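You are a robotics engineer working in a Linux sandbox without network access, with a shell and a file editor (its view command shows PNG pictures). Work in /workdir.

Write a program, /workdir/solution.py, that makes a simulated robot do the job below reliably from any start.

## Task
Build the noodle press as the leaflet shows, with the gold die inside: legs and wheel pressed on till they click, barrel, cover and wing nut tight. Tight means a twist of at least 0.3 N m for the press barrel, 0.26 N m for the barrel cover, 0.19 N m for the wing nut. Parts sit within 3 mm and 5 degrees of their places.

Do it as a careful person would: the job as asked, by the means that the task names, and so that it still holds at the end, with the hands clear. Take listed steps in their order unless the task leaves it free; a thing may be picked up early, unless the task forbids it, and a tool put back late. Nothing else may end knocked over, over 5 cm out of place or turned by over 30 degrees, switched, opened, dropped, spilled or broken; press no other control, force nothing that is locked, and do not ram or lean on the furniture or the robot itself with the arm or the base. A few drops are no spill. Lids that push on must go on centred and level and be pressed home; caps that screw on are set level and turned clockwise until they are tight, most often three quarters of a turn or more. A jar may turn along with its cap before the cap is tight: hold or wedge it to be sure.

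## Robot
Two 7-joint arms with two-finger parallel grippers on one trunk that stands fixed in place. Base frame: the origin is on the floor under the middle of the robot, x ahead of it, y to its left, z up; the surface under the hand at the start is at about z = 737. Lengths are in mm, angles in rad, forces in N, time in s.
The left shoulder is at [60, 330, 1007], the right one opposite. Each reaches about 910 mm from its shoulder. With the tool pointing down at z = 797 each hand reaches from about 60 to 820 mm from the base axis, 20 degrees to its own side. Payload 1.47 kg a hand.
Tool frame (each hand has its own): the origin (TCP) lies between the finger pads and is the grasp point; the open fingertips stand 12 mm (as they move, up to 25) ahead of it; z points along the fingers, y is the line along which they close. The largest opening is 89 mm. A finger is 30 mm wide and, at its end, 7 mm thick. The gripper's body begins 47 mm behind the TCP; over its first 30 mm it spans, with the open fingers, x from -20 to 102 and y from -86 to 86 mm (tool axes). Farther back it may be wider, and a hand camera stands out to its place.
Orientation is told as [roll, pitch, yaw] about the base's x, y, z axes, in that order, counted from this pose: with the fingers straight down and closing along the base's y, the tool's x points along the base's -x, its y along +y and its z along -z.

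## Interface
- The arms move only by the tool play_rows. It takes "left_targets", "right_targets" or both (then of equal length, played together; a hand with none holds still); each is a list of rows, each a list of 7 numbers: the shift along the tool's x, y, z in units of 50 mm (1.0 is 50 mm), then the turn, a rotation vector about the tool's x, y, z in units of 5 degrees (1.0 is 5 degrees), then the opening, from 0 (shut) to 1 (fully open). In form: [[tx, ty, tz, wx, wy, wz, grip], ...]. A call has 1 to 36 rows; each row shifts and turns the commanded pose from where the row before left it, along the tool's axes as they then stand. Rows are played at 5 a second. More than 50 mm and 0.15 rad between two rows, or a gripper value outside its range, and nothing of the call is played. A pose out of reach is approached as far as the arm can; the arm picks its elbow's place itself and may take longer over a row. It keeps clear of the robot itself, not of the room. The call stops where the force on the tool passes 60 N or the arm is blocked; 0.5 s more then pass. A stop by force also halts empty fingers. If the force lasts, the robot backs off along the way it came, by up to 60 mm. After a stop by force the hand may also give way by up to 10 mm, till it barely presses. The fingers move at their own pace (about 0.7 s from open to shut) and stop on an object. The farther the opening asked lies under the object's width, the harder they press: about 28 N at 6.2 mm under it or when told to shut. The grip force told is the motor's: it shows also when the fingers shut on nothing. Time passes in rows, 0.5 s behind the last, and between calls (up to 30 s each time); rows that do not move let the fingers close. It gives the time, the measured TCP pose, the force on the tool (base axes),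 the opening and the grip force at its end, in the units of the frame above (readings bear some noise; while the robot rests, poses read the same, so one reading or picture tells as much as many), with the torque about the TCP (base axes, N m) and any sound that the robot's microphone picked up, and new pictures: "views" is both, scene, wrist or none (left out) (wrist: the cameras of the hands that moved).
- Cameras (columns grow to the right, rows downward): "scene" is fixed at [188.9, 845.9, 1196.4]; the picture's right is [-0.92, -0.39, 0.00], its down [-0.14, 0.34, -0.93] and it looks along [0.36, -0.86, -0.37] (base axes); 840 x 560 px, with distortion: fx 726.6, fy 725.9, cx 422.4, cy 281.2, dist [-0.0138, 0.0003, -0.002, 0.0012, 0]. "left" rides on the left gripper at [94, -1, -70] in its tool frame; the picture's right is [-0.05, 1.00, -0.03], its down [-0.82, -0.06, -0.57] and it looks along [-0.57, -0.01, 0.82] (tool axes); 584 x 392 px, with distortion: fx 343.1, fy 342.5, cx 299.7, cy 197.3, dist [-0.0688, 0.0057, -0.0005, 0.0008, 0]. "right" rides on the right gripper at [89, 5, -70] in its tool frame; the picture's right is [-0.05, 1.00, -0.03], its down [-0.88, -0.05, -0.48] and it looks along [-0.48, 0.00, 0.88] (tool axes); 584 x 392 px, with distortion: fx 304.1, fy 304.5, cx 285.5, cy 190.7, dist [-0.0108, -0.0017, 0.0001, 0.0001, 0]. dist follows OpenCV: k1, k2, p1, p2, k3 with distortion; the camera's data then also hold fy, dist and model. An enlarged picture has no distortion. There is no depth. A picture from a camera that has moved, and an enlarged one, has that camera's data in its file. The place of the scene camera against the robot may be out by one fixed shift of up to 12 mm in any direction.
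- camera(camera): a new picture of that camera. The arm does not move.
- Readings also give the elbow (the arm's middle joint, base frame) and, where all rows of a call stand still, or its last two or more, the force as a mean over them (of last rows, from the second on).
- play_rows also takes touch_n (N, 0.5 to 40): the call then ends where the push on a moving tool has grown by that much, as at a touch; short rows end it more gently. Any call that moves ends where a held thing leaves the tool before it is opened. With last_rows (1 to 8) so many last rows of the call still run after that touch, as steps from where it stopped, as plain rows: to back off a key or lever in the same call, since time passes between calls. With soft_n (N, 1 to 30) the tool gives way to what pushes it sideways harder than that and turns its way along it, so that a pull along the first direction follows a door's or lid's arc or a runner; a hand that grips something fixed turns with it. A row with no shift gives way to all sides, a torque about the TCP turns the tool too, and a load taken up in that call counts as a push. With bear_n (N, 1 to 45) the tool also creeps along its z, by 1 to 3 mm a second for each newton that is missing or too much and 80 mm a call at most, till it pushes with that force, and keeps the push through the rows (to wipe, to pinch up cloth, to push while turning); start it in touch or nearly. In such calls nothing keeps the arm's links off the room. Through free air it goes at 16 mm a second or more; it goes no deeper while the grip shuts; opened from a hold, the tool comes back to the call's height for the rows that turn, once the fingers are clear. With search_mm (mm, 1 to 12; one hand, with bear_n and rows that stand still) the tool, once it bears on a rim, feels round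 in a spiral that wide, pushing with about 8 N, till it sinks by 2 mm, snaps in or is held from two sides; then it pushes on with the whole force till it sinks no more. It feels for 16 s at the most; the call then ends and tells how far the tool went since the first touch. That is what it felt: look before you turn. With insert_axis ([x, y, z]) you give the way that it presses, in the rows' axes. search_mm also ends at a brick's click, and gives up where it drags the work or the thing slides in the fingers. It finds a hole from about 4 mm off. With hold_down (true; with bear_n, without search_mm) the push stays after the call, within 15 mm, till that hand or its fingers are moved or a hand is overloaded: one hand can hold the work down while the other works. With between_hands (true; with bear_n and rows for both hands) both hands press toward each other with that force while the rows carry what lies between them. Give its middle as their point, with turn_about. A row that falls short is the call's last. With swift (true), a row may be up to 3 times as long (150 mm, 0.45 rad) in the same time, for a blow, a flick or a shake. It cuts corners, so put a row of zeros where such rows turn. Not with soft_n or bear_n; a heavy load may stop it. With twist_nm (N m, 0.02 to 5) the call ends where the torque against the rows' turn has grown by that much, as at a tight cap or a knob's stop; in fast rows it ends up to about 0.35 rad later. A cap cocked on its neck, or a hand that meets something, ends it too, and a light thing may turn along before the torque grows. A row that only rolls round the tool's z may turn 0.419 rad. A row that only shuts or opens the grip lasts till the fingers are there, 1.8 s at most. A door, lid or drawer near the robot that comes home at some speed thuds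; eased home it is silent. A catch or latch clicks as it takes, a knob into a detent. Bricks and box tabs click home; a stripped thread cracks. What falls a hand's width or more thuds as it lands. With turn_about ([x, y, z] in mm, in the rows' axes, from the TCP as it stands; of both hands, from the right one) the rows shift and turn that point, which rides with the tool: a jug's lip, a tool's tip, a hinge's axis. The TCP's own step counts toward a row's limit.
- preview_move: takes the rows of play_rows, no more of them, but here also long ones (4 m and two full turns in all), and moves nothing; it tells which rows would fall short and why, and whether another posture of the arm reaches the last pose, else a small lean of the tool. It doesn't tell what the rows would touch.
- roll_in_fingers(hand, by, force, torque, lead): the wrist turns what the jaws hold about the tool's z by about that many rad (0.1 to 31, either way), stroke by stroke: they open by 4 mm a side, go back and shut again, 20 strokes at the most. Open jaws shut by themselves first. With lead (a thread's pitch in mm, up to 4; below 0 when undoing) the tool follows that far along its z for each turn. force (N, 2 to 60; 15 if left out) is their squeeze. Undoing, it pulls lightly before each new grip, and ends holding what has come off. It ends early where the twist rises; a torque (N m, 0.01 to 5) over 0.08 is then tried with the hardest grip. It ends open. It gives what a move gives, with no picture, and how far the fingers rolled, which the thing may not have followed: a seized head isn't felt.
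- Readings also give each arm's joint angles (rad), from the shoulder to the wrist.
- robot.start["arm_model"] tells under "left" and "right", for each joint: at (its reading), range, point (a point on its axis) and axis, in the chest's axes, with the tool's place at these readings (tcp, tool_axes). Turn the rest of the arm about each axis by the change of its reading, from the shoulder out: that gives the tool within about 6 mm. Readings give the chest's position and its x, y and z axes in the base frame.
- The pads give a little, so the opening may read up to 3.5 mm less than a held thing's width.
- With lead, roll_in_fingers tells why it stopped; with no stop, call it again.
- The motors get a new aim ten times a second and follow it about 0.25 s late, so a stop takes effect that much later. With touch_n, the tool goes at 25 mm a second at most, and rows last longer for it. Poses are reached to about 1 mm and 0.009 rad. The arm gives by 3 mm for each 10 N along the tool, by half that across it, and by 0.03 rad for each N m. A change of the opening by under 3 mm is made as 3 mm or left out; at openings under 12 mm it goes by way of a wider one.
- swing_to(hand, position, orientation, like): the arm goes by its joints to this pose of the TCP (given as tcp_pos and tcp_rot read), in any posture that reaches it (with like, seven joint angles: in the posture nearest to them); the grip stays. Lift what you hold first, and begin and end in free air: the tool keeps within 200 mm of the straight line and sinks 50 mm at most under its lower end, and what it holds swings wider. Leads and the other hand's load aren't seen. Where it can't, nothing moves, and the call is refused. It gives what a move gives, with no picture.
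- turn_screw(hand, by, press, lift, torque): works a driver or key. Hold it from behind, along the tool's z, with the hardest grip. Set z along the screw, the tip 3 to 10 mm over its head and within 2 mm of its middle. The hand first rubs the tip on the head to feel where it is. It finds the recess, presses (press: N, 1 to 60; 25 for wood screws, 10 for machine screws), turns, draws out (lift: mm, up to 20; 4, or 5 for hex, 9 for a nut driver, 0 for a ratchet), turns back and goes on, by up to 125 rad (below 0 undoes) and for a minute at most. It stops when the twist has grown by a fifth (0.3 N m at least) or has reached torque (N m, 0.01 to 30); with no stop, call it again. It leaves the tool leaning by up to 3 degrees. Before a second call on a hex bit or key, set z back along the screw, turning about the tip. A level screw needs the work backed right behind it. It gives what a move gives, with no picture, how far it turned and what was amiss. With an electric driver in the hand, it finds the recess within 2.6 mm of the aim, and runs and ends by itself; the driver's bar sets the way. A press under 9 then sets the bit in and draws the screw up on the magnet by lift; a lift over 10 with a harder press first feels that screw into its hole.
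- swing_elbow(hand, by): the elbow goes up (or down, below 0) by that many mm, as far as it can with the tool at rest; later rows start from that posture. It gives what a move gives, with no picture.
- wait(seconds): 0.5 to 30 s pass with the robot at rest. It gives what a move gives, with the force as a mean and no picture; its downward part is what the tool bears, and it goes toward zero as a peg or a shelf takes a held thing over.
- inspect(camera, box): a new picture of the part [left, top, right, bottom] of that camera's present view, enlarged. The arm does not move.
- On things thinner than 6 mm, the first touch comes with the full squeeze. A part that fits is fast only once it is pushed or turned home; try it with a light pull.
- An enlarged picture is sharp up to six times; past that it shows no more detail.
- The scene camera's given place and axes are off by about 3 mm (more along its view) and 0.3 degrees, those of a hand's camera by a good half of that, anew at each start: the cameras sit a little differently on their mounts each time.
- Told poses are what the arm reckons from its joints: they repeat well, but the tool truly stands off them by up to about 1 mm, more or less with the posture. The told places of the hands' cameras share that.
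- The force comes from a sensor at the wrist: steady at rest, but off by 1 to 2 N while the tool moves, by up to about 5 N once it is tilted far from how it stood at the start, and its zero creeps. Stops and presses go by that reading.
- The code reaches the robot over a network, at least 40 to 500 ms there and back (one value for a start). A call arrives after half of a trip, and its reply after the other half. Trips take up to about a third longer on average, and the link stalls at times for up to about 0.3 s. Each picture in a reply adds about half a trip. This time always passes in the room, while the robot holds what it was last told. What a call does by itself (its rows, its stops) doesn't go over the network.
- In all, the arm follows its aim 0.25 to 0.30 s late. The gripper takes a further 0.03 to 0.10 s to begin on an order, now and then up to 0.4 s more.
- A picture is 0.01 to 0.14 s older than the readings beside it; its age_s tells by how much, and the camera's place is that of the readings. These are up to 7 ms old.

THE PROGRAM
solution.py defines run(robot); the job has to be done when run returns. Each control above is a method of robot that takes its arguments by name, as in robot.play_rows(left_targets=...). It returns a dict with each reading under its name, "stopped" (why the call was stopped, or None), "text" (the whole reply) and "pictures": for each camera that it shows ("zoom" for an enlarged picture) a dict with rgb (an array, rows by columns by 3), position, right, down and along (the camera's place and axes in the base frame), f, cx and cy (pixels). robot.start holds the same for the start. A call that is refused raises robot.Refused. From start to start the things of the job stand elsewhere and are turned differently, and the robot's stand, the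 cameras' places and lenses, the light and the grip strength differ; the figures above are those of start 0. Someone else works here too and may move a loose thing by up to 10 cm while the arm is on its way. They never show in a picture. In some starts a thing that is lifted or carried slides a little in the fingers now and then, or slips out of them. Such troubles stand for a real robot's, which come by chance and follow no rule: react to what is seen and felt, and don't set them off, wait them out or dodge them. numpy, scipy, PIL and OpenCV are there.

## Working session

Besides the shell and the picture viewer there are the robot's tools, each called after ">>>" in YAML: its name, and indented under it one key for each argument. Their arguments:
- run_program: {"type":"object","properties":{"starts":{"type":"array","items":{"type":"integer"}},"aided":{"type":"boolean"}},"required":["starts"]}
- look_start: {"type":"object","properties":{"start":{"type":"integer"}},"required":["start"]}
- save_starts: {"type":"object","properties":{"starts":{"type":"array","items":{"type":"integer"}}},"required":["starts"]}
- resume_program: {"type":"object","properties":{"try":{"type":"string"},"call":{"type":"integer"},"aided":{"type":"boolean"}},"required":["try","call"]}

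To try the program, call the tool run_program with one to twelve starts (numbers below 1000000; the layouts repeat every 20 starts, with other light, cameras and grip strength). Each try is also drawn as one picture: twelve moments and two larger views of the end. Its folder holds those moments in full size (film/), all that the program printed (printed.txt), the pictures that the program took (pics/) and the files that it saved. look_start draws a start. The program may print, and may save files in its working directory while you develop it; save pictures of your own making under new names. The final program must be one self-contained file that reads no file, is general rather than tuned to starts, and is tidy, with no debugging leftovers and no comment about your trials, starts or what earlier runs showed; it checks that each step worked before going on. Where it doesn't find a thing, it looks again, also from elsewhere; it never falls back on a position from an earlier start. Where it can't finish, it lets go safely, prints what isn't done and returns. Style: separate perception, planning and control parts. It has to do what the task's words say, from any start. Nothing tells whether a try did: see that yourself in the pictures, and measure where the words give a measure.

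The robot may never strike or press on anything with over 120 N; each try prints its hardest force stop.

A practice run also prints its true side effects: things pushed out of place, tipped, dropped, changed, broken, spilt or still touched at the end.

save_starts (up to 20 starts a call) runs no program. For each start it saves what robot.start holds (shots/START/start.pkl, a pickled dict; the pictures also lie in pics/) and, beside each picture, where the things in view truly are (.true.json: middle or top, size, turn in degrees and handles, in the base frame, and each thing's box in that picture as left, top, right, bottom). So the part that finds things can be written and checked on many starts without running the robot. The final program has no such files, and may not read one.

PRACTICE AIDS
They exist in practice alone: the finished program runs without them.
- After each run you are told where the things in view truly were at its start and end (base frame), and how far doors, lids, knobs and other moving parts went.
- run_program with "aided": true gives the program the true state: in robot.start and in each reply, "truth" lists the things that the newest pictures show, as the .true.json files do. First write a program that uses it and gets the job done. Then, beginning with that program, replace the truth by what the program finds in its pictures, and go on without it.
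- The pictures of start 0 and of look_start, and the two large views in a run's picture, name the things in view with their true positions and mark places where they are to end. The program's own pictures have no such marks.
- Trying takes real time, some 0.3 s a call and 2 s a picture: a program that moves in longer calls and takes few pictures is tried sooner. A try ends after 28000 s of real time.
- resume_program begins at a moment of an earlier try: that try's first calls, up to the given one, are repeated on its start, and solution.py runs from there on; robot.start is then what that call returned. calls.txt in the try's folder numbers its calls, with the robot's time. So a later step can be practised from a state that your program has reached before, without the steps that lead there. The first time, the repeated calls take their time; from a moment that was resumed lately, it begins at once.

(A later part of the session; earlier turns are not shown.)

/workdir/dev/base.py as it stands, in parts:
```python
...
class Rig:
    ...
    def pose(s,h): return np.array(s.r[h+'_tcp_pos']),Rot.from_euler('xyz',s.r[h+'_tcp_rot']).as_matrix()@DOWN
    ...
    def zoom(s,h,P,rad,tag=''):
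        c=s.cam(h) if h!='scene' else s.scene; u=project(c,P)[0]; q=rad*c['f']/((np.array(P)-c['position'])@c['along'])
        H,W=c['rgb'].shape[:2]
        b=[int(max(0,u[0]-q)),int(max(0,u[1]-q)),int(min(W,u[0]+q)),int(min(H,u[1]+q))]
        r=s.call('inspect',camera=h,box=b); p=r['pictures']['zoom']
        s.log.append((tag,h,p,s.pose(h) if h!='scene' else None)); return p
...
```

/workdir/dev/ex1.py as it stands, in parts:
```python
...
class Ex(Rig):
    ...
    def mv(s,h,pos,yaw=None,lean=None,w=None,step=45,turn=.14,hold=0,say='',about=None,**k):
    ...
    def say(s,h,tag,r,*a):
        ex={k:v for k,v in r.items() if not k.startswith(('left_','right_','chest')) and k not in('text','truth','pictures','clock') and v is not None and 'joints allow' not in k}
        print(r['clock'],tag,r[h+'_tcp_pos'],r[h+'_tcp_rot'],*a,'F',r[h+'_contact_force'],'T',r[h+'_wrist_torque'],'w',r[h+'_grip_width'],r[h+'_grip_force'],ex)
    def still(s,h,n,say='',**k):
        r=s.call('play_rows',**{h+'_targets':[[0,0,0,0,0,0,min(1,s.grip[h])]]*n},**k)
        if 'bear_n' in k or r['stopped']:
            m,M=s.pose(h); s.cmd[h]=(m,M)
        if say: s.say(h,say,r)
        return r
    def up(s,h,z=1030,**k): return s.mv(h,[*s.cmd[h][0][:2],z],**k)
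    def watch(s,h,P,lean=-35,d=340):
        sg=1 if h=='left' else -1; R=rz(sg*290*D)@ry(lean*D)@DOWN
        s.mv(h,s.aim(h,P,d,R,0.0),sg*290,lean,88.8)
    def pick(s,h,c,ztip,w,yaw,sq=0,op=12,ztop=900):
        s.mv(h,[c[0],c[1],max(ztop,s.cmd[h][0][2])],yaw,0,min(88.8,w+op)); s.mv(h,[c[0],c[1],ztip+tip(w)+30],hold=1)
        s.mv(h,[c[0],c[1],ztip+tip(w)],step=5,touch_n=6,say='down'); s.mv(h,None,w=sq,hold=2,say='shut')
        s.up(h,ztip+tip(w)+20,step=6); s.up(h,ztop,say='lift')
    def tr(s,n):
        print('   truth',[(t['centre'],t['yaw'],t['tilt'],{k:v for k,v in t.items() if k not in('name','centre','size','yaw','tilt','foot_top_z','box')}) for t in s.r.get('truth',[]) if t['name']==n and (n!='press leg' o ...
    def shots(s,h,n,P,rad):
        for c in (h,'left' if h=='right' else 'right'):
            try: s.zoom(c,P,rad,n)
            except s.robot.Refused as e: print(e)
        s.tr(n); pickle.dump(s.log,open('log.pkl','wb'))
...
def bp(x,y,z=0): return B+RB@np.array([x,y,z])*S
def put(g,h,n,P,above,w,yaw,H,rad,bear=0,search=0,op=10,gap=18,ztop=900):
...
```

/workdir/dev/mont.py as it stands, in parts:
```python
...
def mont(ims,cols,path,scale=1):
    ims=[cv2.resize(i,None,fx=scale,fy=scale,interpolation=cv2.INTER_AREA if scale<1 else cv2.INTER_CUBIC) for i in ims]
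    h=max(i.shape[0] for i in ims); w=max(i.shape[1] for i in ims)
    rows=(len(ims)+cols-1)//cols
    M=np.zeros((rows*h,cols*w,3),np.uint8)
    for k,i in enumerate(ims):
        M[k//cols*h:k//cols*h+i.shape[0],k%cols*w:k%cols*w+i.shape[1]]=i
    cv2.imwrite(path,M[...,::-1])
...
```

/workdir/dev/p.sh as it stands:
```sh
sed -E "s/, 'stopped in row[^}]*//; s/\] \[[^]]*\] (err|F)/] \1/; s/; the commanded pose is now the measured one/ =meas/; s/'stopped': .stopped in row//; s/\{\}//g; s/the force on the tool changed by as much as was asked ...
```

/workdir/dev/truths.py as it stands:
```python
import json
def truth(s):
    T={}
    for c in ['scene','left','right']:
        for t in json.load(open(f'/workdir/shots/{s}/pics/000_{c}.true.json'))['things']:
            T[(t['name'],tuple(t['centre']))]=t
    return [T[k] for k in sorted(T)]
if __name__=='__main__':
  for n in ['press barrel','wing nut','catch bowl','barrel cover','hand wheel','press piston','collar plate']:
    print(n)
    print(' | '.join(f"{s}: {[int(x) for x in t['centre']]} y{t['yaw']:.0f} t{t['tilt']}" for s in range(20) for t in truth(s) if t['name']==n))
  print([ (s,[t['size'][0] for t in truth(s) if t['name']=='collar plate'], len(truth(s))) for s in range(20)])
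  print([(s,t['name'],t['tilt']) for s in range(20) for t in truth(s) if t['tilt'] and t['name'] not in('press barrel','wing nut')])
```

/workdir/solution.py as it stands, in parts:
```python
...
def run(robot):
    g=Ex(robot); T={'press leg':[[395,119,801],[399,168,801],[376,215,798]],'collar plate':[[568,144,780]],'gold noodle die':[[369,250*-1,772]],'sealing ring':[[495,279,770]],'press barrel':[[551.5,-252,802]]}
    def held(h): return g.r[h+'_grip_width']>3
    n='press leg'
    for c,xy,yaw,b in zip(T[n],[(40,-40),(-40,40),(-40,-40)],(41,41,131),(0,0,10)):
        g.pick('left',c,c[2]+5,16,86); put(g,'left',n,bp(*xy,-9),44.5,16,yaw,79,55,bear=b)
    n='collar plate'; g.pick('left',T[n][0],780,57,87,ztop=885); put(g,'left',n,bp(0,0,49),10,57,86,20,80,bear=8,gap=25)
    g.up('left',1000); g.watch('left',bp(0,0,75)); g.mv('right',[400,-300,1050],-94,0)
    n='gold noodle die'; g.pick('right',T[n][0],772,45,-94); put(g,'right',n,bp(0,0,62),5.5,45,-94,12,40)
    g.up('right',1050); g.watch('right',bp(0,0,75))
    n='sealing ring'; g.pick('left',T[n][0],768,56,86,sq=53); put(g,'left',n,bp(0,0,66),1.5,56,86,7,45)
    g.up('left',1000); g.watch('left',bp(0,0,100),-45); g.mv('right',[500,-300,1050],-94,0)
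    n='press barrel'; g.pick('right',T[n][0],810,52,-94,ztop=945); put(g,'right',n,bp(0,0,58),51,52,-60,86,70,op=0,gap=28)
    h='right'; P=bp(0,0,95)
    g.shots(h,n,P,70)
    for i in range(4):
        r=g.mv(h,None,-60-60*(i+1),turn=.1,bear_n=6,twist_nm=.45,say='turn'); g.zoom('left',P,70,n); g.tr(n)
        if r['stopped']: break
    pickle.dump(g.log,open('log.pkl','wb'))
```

View /workdir/pics/m.png

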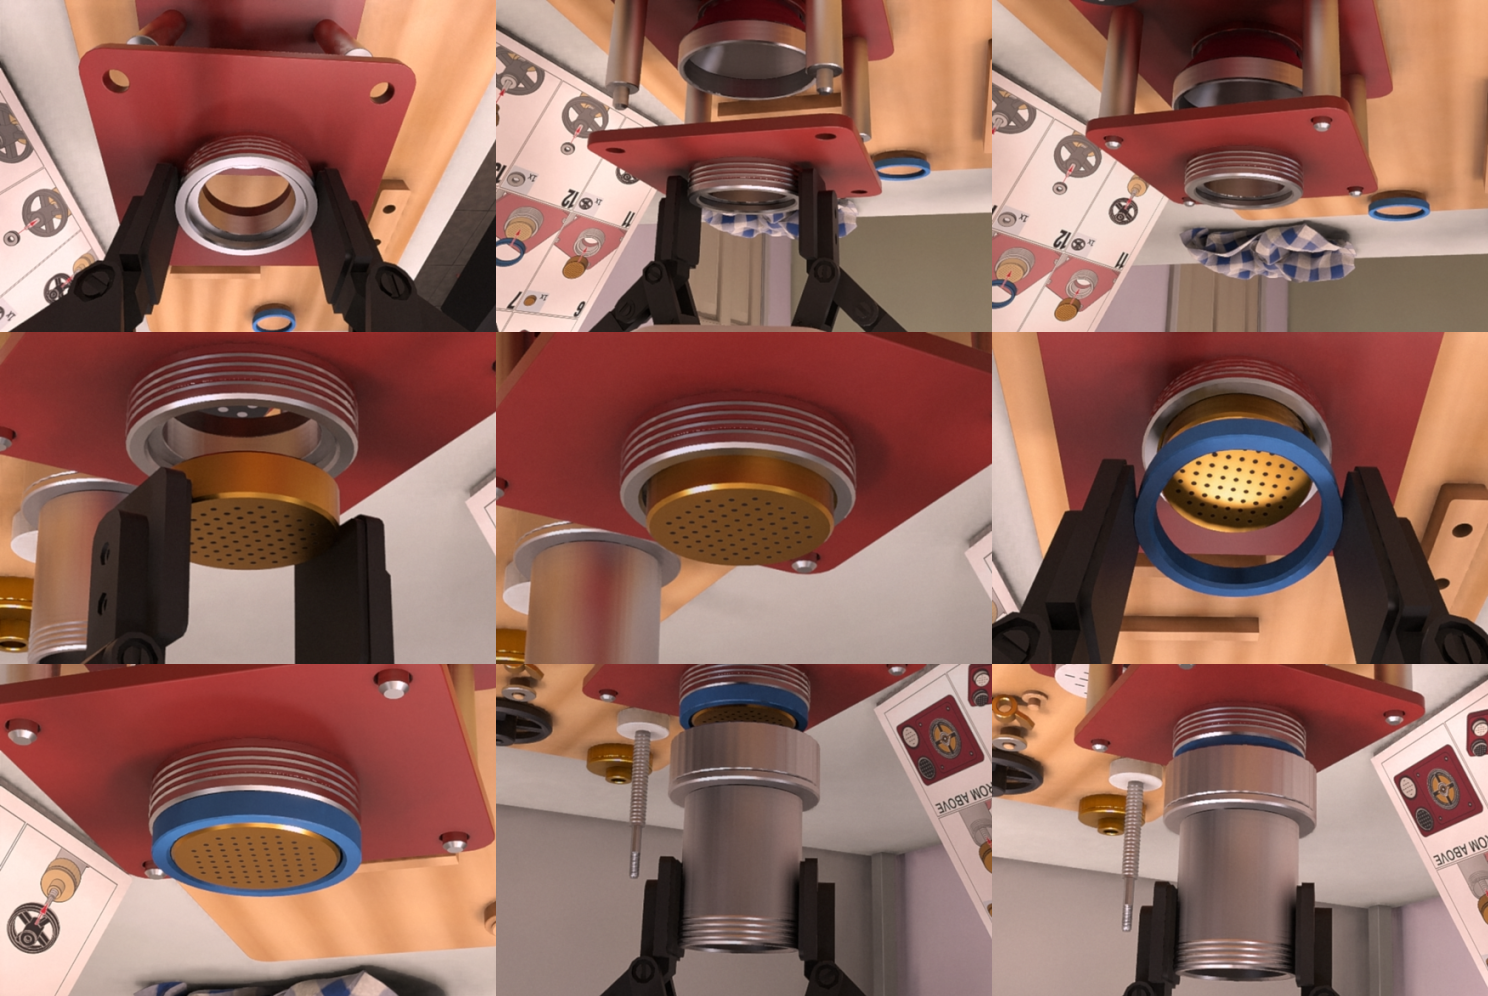

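```bash
cd /workdir; cat dev/base.py dev/ex1.py - > solution.py <<'E'
def run(robot):
    g=Ex(robot); h='right'
    def screw(n,w,tq,z,first=None,step=20,bear=5):
        P=np.array([*B[:2],z])
        for stroke in range(3):
            if stroke or first is None:
                g.mv(h,None,w=w+10); g.mv(h,[521.2,-51,g.pose(h)[0][2]],-20); g.mv(h,None,w=0,hold=1,say='shut')
            for y in range(-20-step,-301,-step):
                r=g.mv(h,None,y,turn=.07,bear_n=bear,twist_nm=tq,say='turn %d'%y)
                if r['stopped'] or abs(r[h+'_wrist_torque'][2])>tq:
                    g.still(h,3,'held'); g.zoom('left',P,60,n); g.tr(n)
                    g.mv(h,None,w=w+10,say='open'); g.up(h,g.cmd[h][0][2]+85,hold=3); g.shots(h,n,P,60); return
            g.zoom('left',P,60,n); g.tr(n)
        g.mv(h,None,w=w+10,say='open'); g.up(h,g.cmd[h][0][2]+85,hold=3)
    screw('press barrel',50,.4,890)
    g.watch('left',bp(0,0,150),-45)
    n='press piston'; g.pick(h,[553,-317],836,11,-94,ztop=1052); put(g,h,n,np.array([521.2,-51,859]),77,11,-60,127,80,op=0,gap=85)
    g.still(h,10,'search',bear_n=5,search_mm=3); g.mv(h,[521.2,-51,950],step=4,touch_n=3,say='touch2'); g.mv(h,None,w=25); g.up(h,1040,hold=3); g.shots(h,n,np.array([521,-51,950]),50)
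    n='barrel cover'; g.pick(h,[562,-417],763,58,-94,ztop=1040); put(g,h,n,np.array([521.2,-51,921]),4,58,-20,25,60,op=0,gap=80)
    g.still(h,10,'search',bear_n=5,search_mm=3); g.shots(h,n,np.array([521,-51,940]),50)
    screw(n,58,.36,935,first=1,step=40)
    n='hand wheel'; g.up(h,1040); g.pick(h,[451,-370],771,27,-94,ztop=1040); put(g,h,n,np.array([521.2,-51,948]),12,27,-60,22,60,op=0,gap=48)
    g.still(h,10,'search',bear_n=8,search_mm=3); g.still(h,10,'bear',bear_n=20); g.mv(h,None,w=37); g.up(h,1050,hold=3); g.shots(h,n,np.array([521,-51,960]),50)
    n='washer'; g.pick(h,[455,-292],764.5,23.5,-94,ztop=1040); put(g,h,n,np.array([521.2,-51,970]),-1.5,23.5,-60,3,35,gap=25,bear=4)
    n='wing nut'; g.pick(h,[446.5,-252.3],760.5,36,-256,ztop=1060,op=10)
    g.zoom(h,g.pose(h)[0]-[0,0,18],30,n); g.tr(n)
    g.mv(h,[480,-150,1060],-160); g.mv(h,[480,-150,1060],-160,90,hold=3,say='leaned'); print(g.r['right_joint angles'])
    R=g.cmd[h][1]; P=np.array([521.2,-51,1015.])
    g.mv(h,P-R[:,2]*18.5,hold=4); g.shots(h,n,P-[0,0,15],35); print(g.r['right_joint angles'])
    c=[t['centre'] for t in g.r['truth'] if t['name']==n][0]
    g.mv(h,g.cmd[h][0]+[521.2-c[0],-51-c[1],-10],hold=2)
    g.mv(h,g.cmd[h][0]-[0,0,35],step=1.5,touch_n=2,say='touch'); g.shots(h,n,P-[0,0,25],35)
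    g.still(h,10,'search',bear_n=4,search_mm=3,insert_axis=[-1,0,0]); g.shots(h,n,P-[0,0,25],35)
    g.mv(h,None,w=46,say='open'); g.mv(h,g.cmd[h][0]-R[:,2]*40,step=10,hold=3); g.shots(h,n,P-[0,0,25],35)
    g.mv(h,[480,-100,1070]); g.mv(h,[521,-51,1070],lean=0); g.zoom('left',P,35,n)
    t=[t for t in g.r['truth'] if t['name']==n][0]; y=(t['yaw']+90+10)%180-190
    g.pick(h,[521.2,-51],t['centre'][2]-4,36,y,ztop=t['centre'][2]+60,sq=46)
    g.mv(h,[521.2,-51,t['centre'][2]-4+24],step=8); g.mv(h,None,w=0,hold=1,say='shut')
    for stroke in range(4):
        for k in range(6):
            r=g.mv(h,None,y-30*(k+1),turn=.07,bear_n=3,twist_nm=.28,say='turn')
            done=r['stopped'] or abs(r[h+'_wrist_torque'][2])>.28
            if done: break
        g.still(h,3,'held'); g.mv(h,None,w=50); g.shots(h,n,P-[0,0,35],35)
        if done: break
        g.mv(h,None,y); g.mv(h,None,w=0,hold=1,say='shut')
    g.up(h,1080,hold=3); g.shots(h,n,P-[0,0,35],35); g.zoom('left',bp(0,0,90),130,'all'); pickle.dump(g.log,open('log.pkl','wb'))
E
```

```text
(no output)
```

>>> resume_program:
  try: "009_start2"
  call: 204
  aided: true

```text
start 2: the program ran to its end; ended at 994 s after 250 calls; force stops 0; side effects: np nut is still touched; picture: runs/010_start2/film.png
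truly, at the start (base frame, mm): catch bowl middle [658.0, 296.0, 776.0], turned -119.0 degrees; collar plate middle [568.0, 144.0, 780.0], turned -3.0 degrees; gold noodle die middle [369.0, -250.0, 772.0], turned 169.0 degrees; sealing ring middle [495.0, 279.0, 770.0], turned -94.0 degrees; press piston middle [553.0, -317.0, 822.0], turned 71.0 degrees; washer middle [455.0, -292.0, 768.0], turned -82.0 degrees; white noodle die middle [374.0, -188.0, 772.0], turned -94.0 degrees; black noodle die middle [363.0, -335.0, 772.0], turned -94.0 degrees; press leg middle [376.0, 216.0, 798.0], turned -41.0 degrees; press leg middle [399.0, 168.0, 801.0], turned 93.0 degrees; press leg middle [395.0, 120.0, 801.0], turned -137.0 degrees; press leg middle [392.0, 71.0, 801.0], turned 74.0 degrees; press barrel middle [551.0, -252.0, 802.0], turned -10.0 degrees; barrel cover middle [562.0, -417.0, 771.0], turned -142.0 degrees; hand wheel middle [451.0, -370.0, 769.0], turned 94.0 degrees; wing nut middle [447.0, -245.0, 766.0], turned 15.0 degrees
truly, at the end (base frame, mm): catch bowl middle [522.0, -50.0, 790.0], turned -56.0 degrees; collar plate middle [552.0, 78.0, 781.0], turned -4.0 degrees; press piston middle [519.0, -51.0, 854.0], turned 92.0 degrees; washer middle [519.0, -51.0, 917.0], turned -175.0 degrees; white noodle die middle [479.0, -142.0, 778.0], turned 176.0 degrees; black noodle die middle [550.0, -147.0, 778.0], turned 176.0 degrees; press leg middle [478.0, -1.0, 801.0], turned 3.0 degrees; press leg middle [572.0, -8.0, 802.0], turned 52.0 degrees; press leg middle [471.0, -95.0, 802.0], turned 177.0 degrees; press leg middle [565.0, -101.0, 801.0], turned 119.0 degrees; press barrel middle [522.0, -51.0, 836.0], turned 11.0 degrees;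 barrel cover middle [522.0, -51.0, 881.0], turned 151.0 degrees; hand wheel middle [519.0, -51.0, 905.0], turned 95.0 degrees; wing nut middle [523.0, -47.0, 1064.0], turned 157.0 degrees; press base middle [520.0, -76.0, 768.0], turned -94.0 degrees; bamboo parts board middle [486.0, -59.0, 761.0], turned -94.0 degrees
] [0.005, 0.002, 1.17] err [-0.6 -0.6 -2.2] F [-0.2, -0.7, -0.1] T [0.11, -0.04, 0.01] w 50.4 0.0 {}
   truth [([524.0, -47.0, 929.0], 157.0, 2, {})]
939.4 shut [521.9, -50.3, 945.9] [0.003, 0.0, -1.974] err [0.5 0.7 0.8] F [-0.2, -0.5, -0.2] T [0.09, -0.03, 0.02] w 36.7 28.0 {}
941.9 turn [522.5, -49.8, 945.6] [0.0, 0.009, -2.492] err [1.1 1.2 0.5] F [-0.9, 0.1, 4.3] T [0.08, -0.03, 0.03] w 36.7 28.2 {}
944.3 turn [522.3, -50.0, 945.7] [0.003, 0.0, -3.018] err [-0.2 -0.2  0.1] F [-0.4, 0.3, 2.7] T [0.13, -0.04, 0.03] w 36.7 27.6 {}
946.7 turn [521.5, -49.8, 946.0] [0.0, -0.002, 2.733] err [-0.8  0.2  0.3] F [-0.7, 0.7, 3.1] T [0.17, -0.04, 0.03] w 36.7 27.9 {}
949.2 turn [522.2, -50.7, 945.7] [0.004, 0.0, 2.218] err [ 0.7 -0.9 -0.3] F [-0.5, -0.5, 2.1] T [0.07, -0.03, 0.01] w 36.7 27.8 {}
951.6 turn [521.6, -51.0, 945.9] [-0.004, 0.003, 1.696] err [-0.6 -0.3  0.2] F [0.3, -0.7, 2.2] T [0.06, -0.07, 0.02] w 36.7 27.9 {}
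954.1 turn [522.3, -50.9, 945.8] [-0.002, 0.002, 1.163] err [ 0.7  0.1 -0.1] F [0.2, -0.9, 3.7] T [0.03, -0.07, 0.03] w 36.7 28.0 {}
955.6 held [522.3, -50.9, 945.7] [-0.002, 0.002, 1.163] F [0.2, -1.0, 3.8] T [0.05, -0.06, 0.02] w 36.7 27.7 {}
   truth [([521.0, -54.0, 929.0], -23.0, 1, {})]
964.9 shut [521.5, -50.6, 944.7] [-0.002, 0.009, -1.97] err [-0.6  0.1  0.6] F [-0.3, -0.8, -0.2] T [0.12, -0.06, 0.01] w 36.7 28.3 {}
967.4 turn [522.5, -51.1, 944.7] [-0.007, 0.007, -2.49] err [ 0.4 -0.4  0.6] F [-0.9, -1.1, 3.0] T [0.15, 0.0, 0.02] w 36.7 27.7 {}
969.8 turn [522.0, -50.8, 944.9] [0.007, 0.0, -3.019] err [-0.5  0.3  0.2] F [-0.9, -1.3, 3.6] T [0.13, 0.04, 0.03] w 36.7 27.5 {}
972.3 turn [521.9, -50.7, 944.8] [-0.002, 0.003, 2.735] err [-0.1  0.1 -0.1] F [0.4, -1.4, 3.0] T [0.12, -0.07, 0.02] w 36.7 27.9 {}
974.7 turn [522.0, -50.3, 944.8] [-0.003, -0.002, 2.222] err [0.1 0.4 0. ] F [-0.1, -0.4, 2.4] T [0.16, -0.05, 0.01] w 36.7 28.0 {}
977.2 turn [521.4, -50.6, 944.7] [0.0, -0.002, 1.695] err [-0.6 -0.3 -0.1] F [-0.5, -0.3, 2.6] T [0.19, -0.03, 0.03] w 36.7 27.9 {}
979.6 turn [521.5, -50.5, 944.7] [0.003, 0.002, 1.166] err [0.1 0.1 0. ] F [-0.1, -0.2, 2.8] T [0.14, -0.02, 0.03] w 36.7 28.1 {}
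981.1 held [521.5, -50.6, 944.7] [0.003, 0.002, 1.164] F [-0.3, -0.2, 2.7] T [0.14, -0.04, 0.02] w 36.7 27.7 {}
   truth [([522.0, -47.0, 929.0], 157.0, 0, {})]
990.5 shut [521.6, -50.7, 943.8] [0.003, -0.003, -1.976] err [ 0.1 -0.2 -0.9] F [-0.2, -1.1, -0.1] T [0.17, -0.03, 0.01] w 36.7 27.9 {}
   truth [([523.0, -47.0, 1064.0], 157.0, 0, {})]
```

```bash
cd /workdir; bash dev/p.sh runs/010_start2/printed.txt | grep -v " lift \| open "| sed -E 's/err \[[^]]*\]//' | awk '/ turn /{c++; if(c%7!=1 && $0!~/hand|heard/) next} {print}' | head -88| cut -c1-190; diff <(head -204 runs/010_start2/calls.txt) runs/009_start2/calls.txt | head -8; ls runs/010_start2/pics | head -30 | tr '\n' ' '
```

```text
381.9  [521.9, -52.0, 855.5]  F [-0.3, -0.2, -0.3] T [0.04, -0.05, 0.0] w 59.9 0.0 
391.4 shut [522.1, -51.8, 855.5]  F [-0.1, 0.0, -0.4] T [0.02, -0.03, 0.0] w 49.7 27.7 
393.7 turn -40 [521.5, -51.4, 855.4]  F [-1.4, -1.3, 3.1] T [0.02, 0.03, 0.02] w 49.7 28.0 
407.7 turn -180 [520.6, -50.6, 855.4]  F [-5.9, -1.2, 7.0] T [0.06, 0.24, 0.15] w 49.7 28.4 
   truth [([522.0, -51.0, 836.0], -136.0, 1, )]
422.1  [522.4, -51.8, 851.5]  F [0.0, -0.3, -0.3] T [0.06, 0.0, 0.0] w 59.9 0.0 
431.4 shut [522.5, -51.7, 851.9]  F [-0.2, 0.0, 0.0] T [0.07, -0.1, 0.0] w 50.0 27.9 
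433.6 turn -40 [521.8, -51.2, 852.0]  F [-2.9, -1.8, 6.1] T [0.0, 0.04, 0.14] w 50.0 27.6 
447.9 turn -180 [520.9, -50.5, 851.8]  F [-4.7, 0.6, 5.1] T [0.14, 0.13, 0.1] w 50.0 28.5 
   truth [([523.0, -52.0, 836.0], -56.0, 1, )]
461.7  [521.9, -52.3, 849.0]  F [-0.3, -0.3, -0.1] T [0.07, -0.04, 0.0] w 60.5 0.0 
471.2 shut [522.4, -51.8, 848.9]  F [-0.2, -0.1, -0.3] T [0.04, -0.04, 0.0] w 49.1 27.6 
473.4 turn -40 [522.0, -50.9, 849.0]  F [-2.6, -1.1, 6.5] T [0.01, 0.11, 0.14] w 49.1 28.2 
487.0 turn -180 [521.8, -50.6, 849.9]  F [-2.2, 0.3, 5.3] T [0.1, 0.03, 0.07] w 49.1 27.6 
   truth [([522.0, -51.0, 836.0], 24.0, 1, )]
510.3  [551.4, -318.0, 1052.9]  F [-0.2, -0.1, 0.0] T [0.03, -0.02, 0.0] w 22.9 0.1 
514.2 down [553.1, -316.3, 860.4]  F [-0.1, -0.5, 0.1] T [0.09, -0.01, 0.01] w 22.9 0.0 
515.8 shut [553.2, -316.3, 860.8]  F [-0.1, -0.4, 0.3] T [0.08, -0.04, 0.01] w 11.5 27.8 
523.2 press piston hover [521.6, -51.3, 1045.5]  F [0.0, -0.3, -1.4] T [0.05, 0.0, 0.01] w 7.9 28.0 
   truth [([522.0, -52.0, 991.0], 105.0, 0, )]
538.0 touch (aim 960.9) [521.1, -50.5, 954.3]  F [-0.1, -0.3, -1.4] T [0.1, -0.07, 0.01] w 7.9 27.9 
539.4 rest [521.1, -50.5, 954.6] F [-0.2, -0.5, -1.4] T [0.09, -0.04, 0.01] w 7.9 27.4 
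560.9 search [521.1, -54.2, 907.8] F [1.0, 0.8, 3.3] T [0.21, -0.14, 0.0] w 7.9 28.4 {'the right tool went since the first touch': [0.2, -3.0, -0.1]}
563.9 touch2 [519.2, -51.0, 947.5]  F [-0.4, -0.3, -3.2] T [0.06, -0.04, 0.0] w 7.9 27.2 
   truth [([519.0, -53.0, 854.0], 109.0, 0, )]
575.4 down [561.6, -418.3, 783.8]  F [-0.2, -0.6, 0.0] T [0.1, -0.04, 0.01] w 70.4 0.1 
577.0 shut [561.8, -418.2, 783.9]  F [-0.2, -0.2, -0.1] T [0.03, -0.05, 0.0] w 58.0 27.9 
583.6  [521.7, -51.0, 1037.7]  F [-0.2, -0.5, -1.6] T [0.08, -0.04, 0.0] w 58.0 28.0 
585.6 barrel cover hover [520.8, -51.1, 1026.2]  F [-0.2, -0.2, -1.9] T [0.05, -0.03, 0.0] w 58.0 28.4 
   truth [([520.0, -51.0, 1013.0], -69.0, 0, )]
599.8 touch (aim 946.2) [521.6, -51.1, 939.5]  F [-0.5, -0.4, -1.8] T [0.08, -0.07, 0.01] w 58.0 27.8 
601.2 rest [521.5, -50.9, 939.5] F [-0.3, -0.3, -1.8] T [0.06, -0.05, 0.01] w 58.0 27.6 
621.7 search [520.7, -50.9, 899.7] F [-1.1, -2.4, 4.9] T [-0.06, -0.04, 0.02] w 57.6 27.6 {'the right tool went since the first touch': [-1.5, -0.2, -3.6]}
   truth [([520.0, -51.0, 887.0], -70.0, 1, )]
625.4 turn -60 [520.1, -50.8, 899.3]  F [-0.1, -2.0, 3.9] T [0.04, 0.01, 0.03] w 57.6 27.9 
   truth [([520.0, -51.0, 885.0], 11.0, 0, )]
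645.8  [519.8, -50.4, 895.7]  F [-0.6, -0.4, -0.2] T [0.08, -0.08, 0.0] w 68.4 0.1 
653.6  [519.6, -49.6, 895.8]  F [-0.5, -0.3, -0.2] T [0.06, -0.07, 0.0] w 68.4 0.0 
655.4 shut [519.8, -50.0, 896.1]  F [-1.1, -1.2, 2.1] T [0.12, -0.06, 0.01] w 57.2 28.1 
658.6 turn -60 [520.0, -49.5, 895.8]  F [0.8, -0.4, 2.5] T [0.11, -0.1, 0.03] w 57.2 27.7 
   truth [([521.0, -49.0, 883.0], 91.0, 1, )]
678.0  [519.9, -50.3, 891.7]  F [-0.5, -0.7, -0.1] T [0.12, -0.06, 0.01] w 68.0 0.0 
685.8  [519.5, -49.9, 891.9]  F [-0.2, -0.4, -0.1] T [0.06, -0.03, 0.01] w 68.0 0.1 
687.6 shut [519.7, -49.5, 892.4]  F [-0.1, -0.4, 0.1] T [0.08, -0.02, 0.01] w 58.0 27.9 
690.7 turn -60 [520.7, -49.5, 892.1]  F [0.6, -0.1, 4.0] T [0.12, -0.14, 0.03] w 58.0 27.6 
   truth [([521.0, -50.0, 881.0], 171.0, 0, )]
723.5 down [452.5, -370.8, 796.4]  F [-0.3, -0.5, 0.1] T [0.09, -0.05, 0.01] w 38.3 0.1 
724.9 shut [452.7, -370.9, 796.7]  F [-0.3, -0.5, 0.2] T [0.12, -0.02, 0.01] w 27.2 27.9 
733.0 hand wheel hover [520.7, -50.7, 1033.2]  F [-0.4, -0.5, -0.5] T [0.09, -0.05, 0.01] w 27.2 28.4 
   truth [([520.0, -50.0, 1006.0], 128.0, 0, )]
741.9 touch (aim 984.8) [520.9, -50.9, 978.7]  F [-0.3, -0.6, -0.5] T [0.09, -0.05, 0.01] w 27.2 28.0 
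743.3 rest [520.8, -51.0, 978.9] F [-0.3, -0.5, -0.4] T [0.09, -0.05, 0.02] w 27.2 27.6 
763.6 search [521.1, -48.2, 931.5] F [-1.9, -1.5, 8.2] T [0.0, 0.1, 0.02] w 27.2 27.9 {'the right tool went since the first touch': [-0.1, 2.9, -0.6]}
766.4 bear [522.6, -47.4, 931.1] F [-3.7, -3.1, 19.8] T [-0.17, 0.29, 0.0] w 27.2 27.9 
769.0  [522.7, -47.5, 926.9]  F [-2.2, -1.4, 13.5] T [-0.04, 0.14, 0.01] w 37.6 1.1 
771.0  [521.8, -48.0, 1037.2]  F [-0.2, -0.5, 0.0] T [0.09, -0.03, 0.01] w 37.3 0.0 
   truth [([520.0, -51.0, 905.0], 129.0, 0, )]
779.6 down [454.6, -292.4, 790.1]  F [-0.3, -0.6, 0.1] T [0.11, -0.04, 0.02] w 37.3 0.0 
781.5 shut [454.5, -292.2, 790.2]  F [-0.3, -0.7, 0.2] T [0.13, -0.03, 0.02] w 22.9 27.8 
789.3 washer hover [521.0, -51.2, 1018.3]  F [-0.5, -0.4, 0.0] T [0.08, -0.07, 0.02] w 22.9 27.8 
   truth [([521.0, -51.0, 996.0], -47.0, 0, )]
795.2 touch (aim 993.4) [520.7, -50.9, 987.0]  F [-0.2, -0.5, 0.2] T [0.09, -0.03, 0.01] w 22.9 27.9 
796.6 rest [520.7, -50.9, 987.0] F [-0.5, -0.3, 0.1] T [0.06, -0.07, 0.01] w 22.9 27.8 
800.5 bear [521.3, -50.6, 960.0] F [-0.2, -0.6, 0.1] T [0.08, -0.03, 0.02] w 22.9 27.9 
801.7 after [521.4, -50.6, 960.2] F [-0.2, -0.6, 0.1] T [0.09, -0.03, 0.02] w 22.9 28.0 
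803.2 ease [521.2, -50.5, 960.2]  F [-0.2, -0.7, 0.1] T [0.12, -0.04, 0.01] w 22.9 28.2 
   truth [([521.0, -51.0, 917.0], -44.0, 0, )]
817.5 down [445.1, -253.0, 785.1]  F [-0.3, -0.4, 0.2] T [0.07, -0.05, 0.01] w 45.5 0.1 
819.0 shut [448.0, -252.4, 790.8]  F [-1.0, -2.1, 11.8] T [0.04, 0.22, 0.04] w 24.5 28.3 
   truth [([439.0, -246.0, 1038.0], 9.0, 89, )]
830.6 leaned [479.9, -149.4, 1059.7]  F [1.1, 0.7, -0.3] T [0.06, -0.07, -0.12] w 23.6 28.3 
[-1.168, -0.367, 1.543, 2.902, 0.017, -1.311, 0.367]
   truth [([526.0, -53.0, 1007.0], 140.0, 6, )]
[-1.384, -0.674, 2.019, 2.672, 0.335, -1.227, 0.522]
840.8 touch [498.7, -55.3, 969.0]  F [1.3, 0.8, -0.4] T [0.06, -0.08, -0.13] w 22.9 27.5 
   truth [([521.0, -51.0, 961.0], 143.0, 10, )]
862.8 search [494.8, -55.3, 936.2] F [1.9, -0.7, 4.6] T [0.05, -0.19, -0.16] w 18.0 27.6 {'the right tool went since the first touch': [-4.3, -0.1, -1.3]}
   truth [([515.0, -50.0, 931.0], 162.0, 30, )]
   truth [([514.0, -45.0, 929.0], 157.0, 0, )]
880.1 down [521.7, -51.0, 948.7]  F [-1.2, 0.0, 0.3] T [0.11, -0.01, 0.01] w 48.8 0.6 
881.5 shut [521.6, -50.8, 949.1]  F [-1.2, -0.2, 0.2] T [0.14, -0.01, 0.01] w 46.1 0.8 
888.1 shut [522.1, -51.0, 948.6]  F [-0.1, -0.5, 0.0] T [0.08, -0.03, 0.01] w 36.7 27.7 
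890.6 turn [521.9, -49.9, 948.6]  F [-1.0, -0.2, 3.0] T [0.09, -0.06, 0.02] w 36.7 28.0 
904.3 held [521.9, -51.2, 948.7] F [-0.5, -0.9, 4.1] T [0.07, -0.01, 0.02] w 36.7 27.3 
906.3  [521.9, -50.0, 947.0]  F [-0.2, -0.5, -0.1] T [0.08, -0.05, 0.02] w 49.7 0.0 
   truth [([521.0, -55.0, 929.0], -23.0, 0, )]
914.1 shut [521.7, -51.2, 947.4]  F [-0.2, -0.6, -0.1] T [0.11, -0.03, 0.01] w 36.7 28.1 
919.0 turn [522.0, -50.6, 947.2]  F [0.9, -0.8, 2.9] T [0.09, -0.05, 0.04] w 36.7 27.9 
132c132
< 132 233.6 s inspect
---
> 132 233.5 s inspect
134,204c134,204
< 134 239.2 s play_rows
< 135 240.6 s play_rows
< 136 244.5 s play_rows
245_zoom.json 245_zoom.png 246_left.json 246_left.png 247_right.json 247_right.png 267_zoom.json 267_zoom.png 286_zoom.json 286_zoom.png 306_zoom.json 306_zoom.png 319_zoom.json 319_zoom.png 320_zoom.json 320_zoom.png 329_zoom.json 329_zoom.png 330_zoom.json 330_zoom.png 339_zoom.json 339_zoom.png 340_zoom.json 340_zoom.png 346_zoom.json 346_zoom.png 347_zoom.json 347_zoom.png 356_zoom.json 356_zoom.png 
```

```bash
cd /workdir; bash dev/p.sh runs/010_start2/printed.txt | grep " lift " | cut -c1-150; sed -n '126,135p' runs/010_start2/calls.txt | tr '\n' ';'; sed -n '126,135p' runs/009_start2/calls.txt | tr '\n' ';'; cat > dev/a.py <<'E'
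from lib import *
L=pickle.load(open('runs/010_start2/log.pkl','rb'))
print([(i,l[0][-6:],l[1][0]) for i,l in enumerate(L)])
mont([L[i][2]['rgb'][::-1,::-1] for i in (5,6,9,10,16,17,19,20,21,24,26,32)],3,'pics/m.png',.85)
E
python3 dev/a.py
```

```text
519.1 lift [553.2, -316.5, 1051.0] err [ 0.2  0.5 -1. ] F [0.1, -0.3, -1.8] T [0.06, 0.0, 0.01] w 7.9 27.8 
580.7 lift [561.5, -417.5, 1038.6] err [-0.5 -0.5 -1.4] F [-0.1, -0.6, -2.4] T [0.11, -0.01, 0.0] w 58.0 28.1 
728.5 lift [452.5, -370.6, 1039.5] err [ 0.   0.2 -0.5] F [-0.3, -0.5, -0.8] T [0.09, -0.06, 0.01] w 27.2 27.7 
785.2 lift [455.8, -291.9, 1040.0] err [0.8 0.1 0. ] F [-0.3, -0.2, 0.3] T [0.04, -0.05, 0.0] w 22.9 28.5 
822.8 lift [445.3, -253.0, 1060.2] err [0.2 0.  0.2] F [-0.3, -1.0, -0.1] T [0.14, -0.04, 0.01] w 23.6 28.0 
884.2 lift [521.5, -51.0, 989.1] err [0.3 0.  0.1] F [-0.3, -0.7, 0.1] T [0.11, -0.04, 0.01] w 45.5 0.0 
126 224.7 s play_rows;127 226.4 s play_rows;128 228.0 s play_rows;129 229.3 s play_rows;130 231.2 s play_rows;131 233.3 s play_rows;132 233.6 s inspect;133 234.0 s inspect;134 239.2 s play_rows;135 240.6 s play_rows;126 224.7 s play_rows;127 226.4 s play_rows;128 228.0 s play_rows;129 229.3 s play_rows;130 231.2 s play_rows;131 233.3 s play_rows;132 233.5 s inspect;133 234.0 s inspect;134 238.5 s play_rows;135 239.9 s play_rows;[(0, 'barrel', 'l'), (1, 'barrel', 'l'), (2, 'barrel', 'l'), (3, 'piston', 'r'), (4, 'piston', 'l'), (5, 'piston', 'r'), (6, 'piston', 'l'), (7, ' cover', 'r'), (8, ' cover', 'l'), (9, ' cover', 'r'), (10, ' cover', 'l'), (11, ' cover', 'l'), (12, ' cover', 'l'), (13, ' cover', 'l'), (14, ' wheel', 'r'), (15, ' wheel', 'l'), (16, ' wheel', 'r'), (17, ' wheel', 'l'), (18, 'washer', 'r'), (19, 'washer', 'l'), (20, 'washer', 'r'), (21, 'washer', 'l'), (22, 'ng nut',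 'r'), (23, 'ng nut', 'r'), (24, 'ng nut', 'l'), (25, 'ng nut', 'r'), (26, 'ng nut', 'l'), (27, 'ng nut', 'r'), (28, 'ng nut', 'l'), (29, 'ng nut', 'r'), (30, 'ng nut', 'l'), (31, 'ng nut', 'l'), (32, 'ng nut', 'r'), (33, 'ng nut', 'l'), (34, 'ng nut', 'r'), (35, 'ng nut', 'l'), (36, 'ng nut', 'r'), (37, 'ng nut', 'l'), (38, 'ng nut', 'r'), (39, 'ng nut', 'l'), (40, 'ng nut', 'r'), (41, 'ng nut', 'l'), (42, 'all', 'l')]
```

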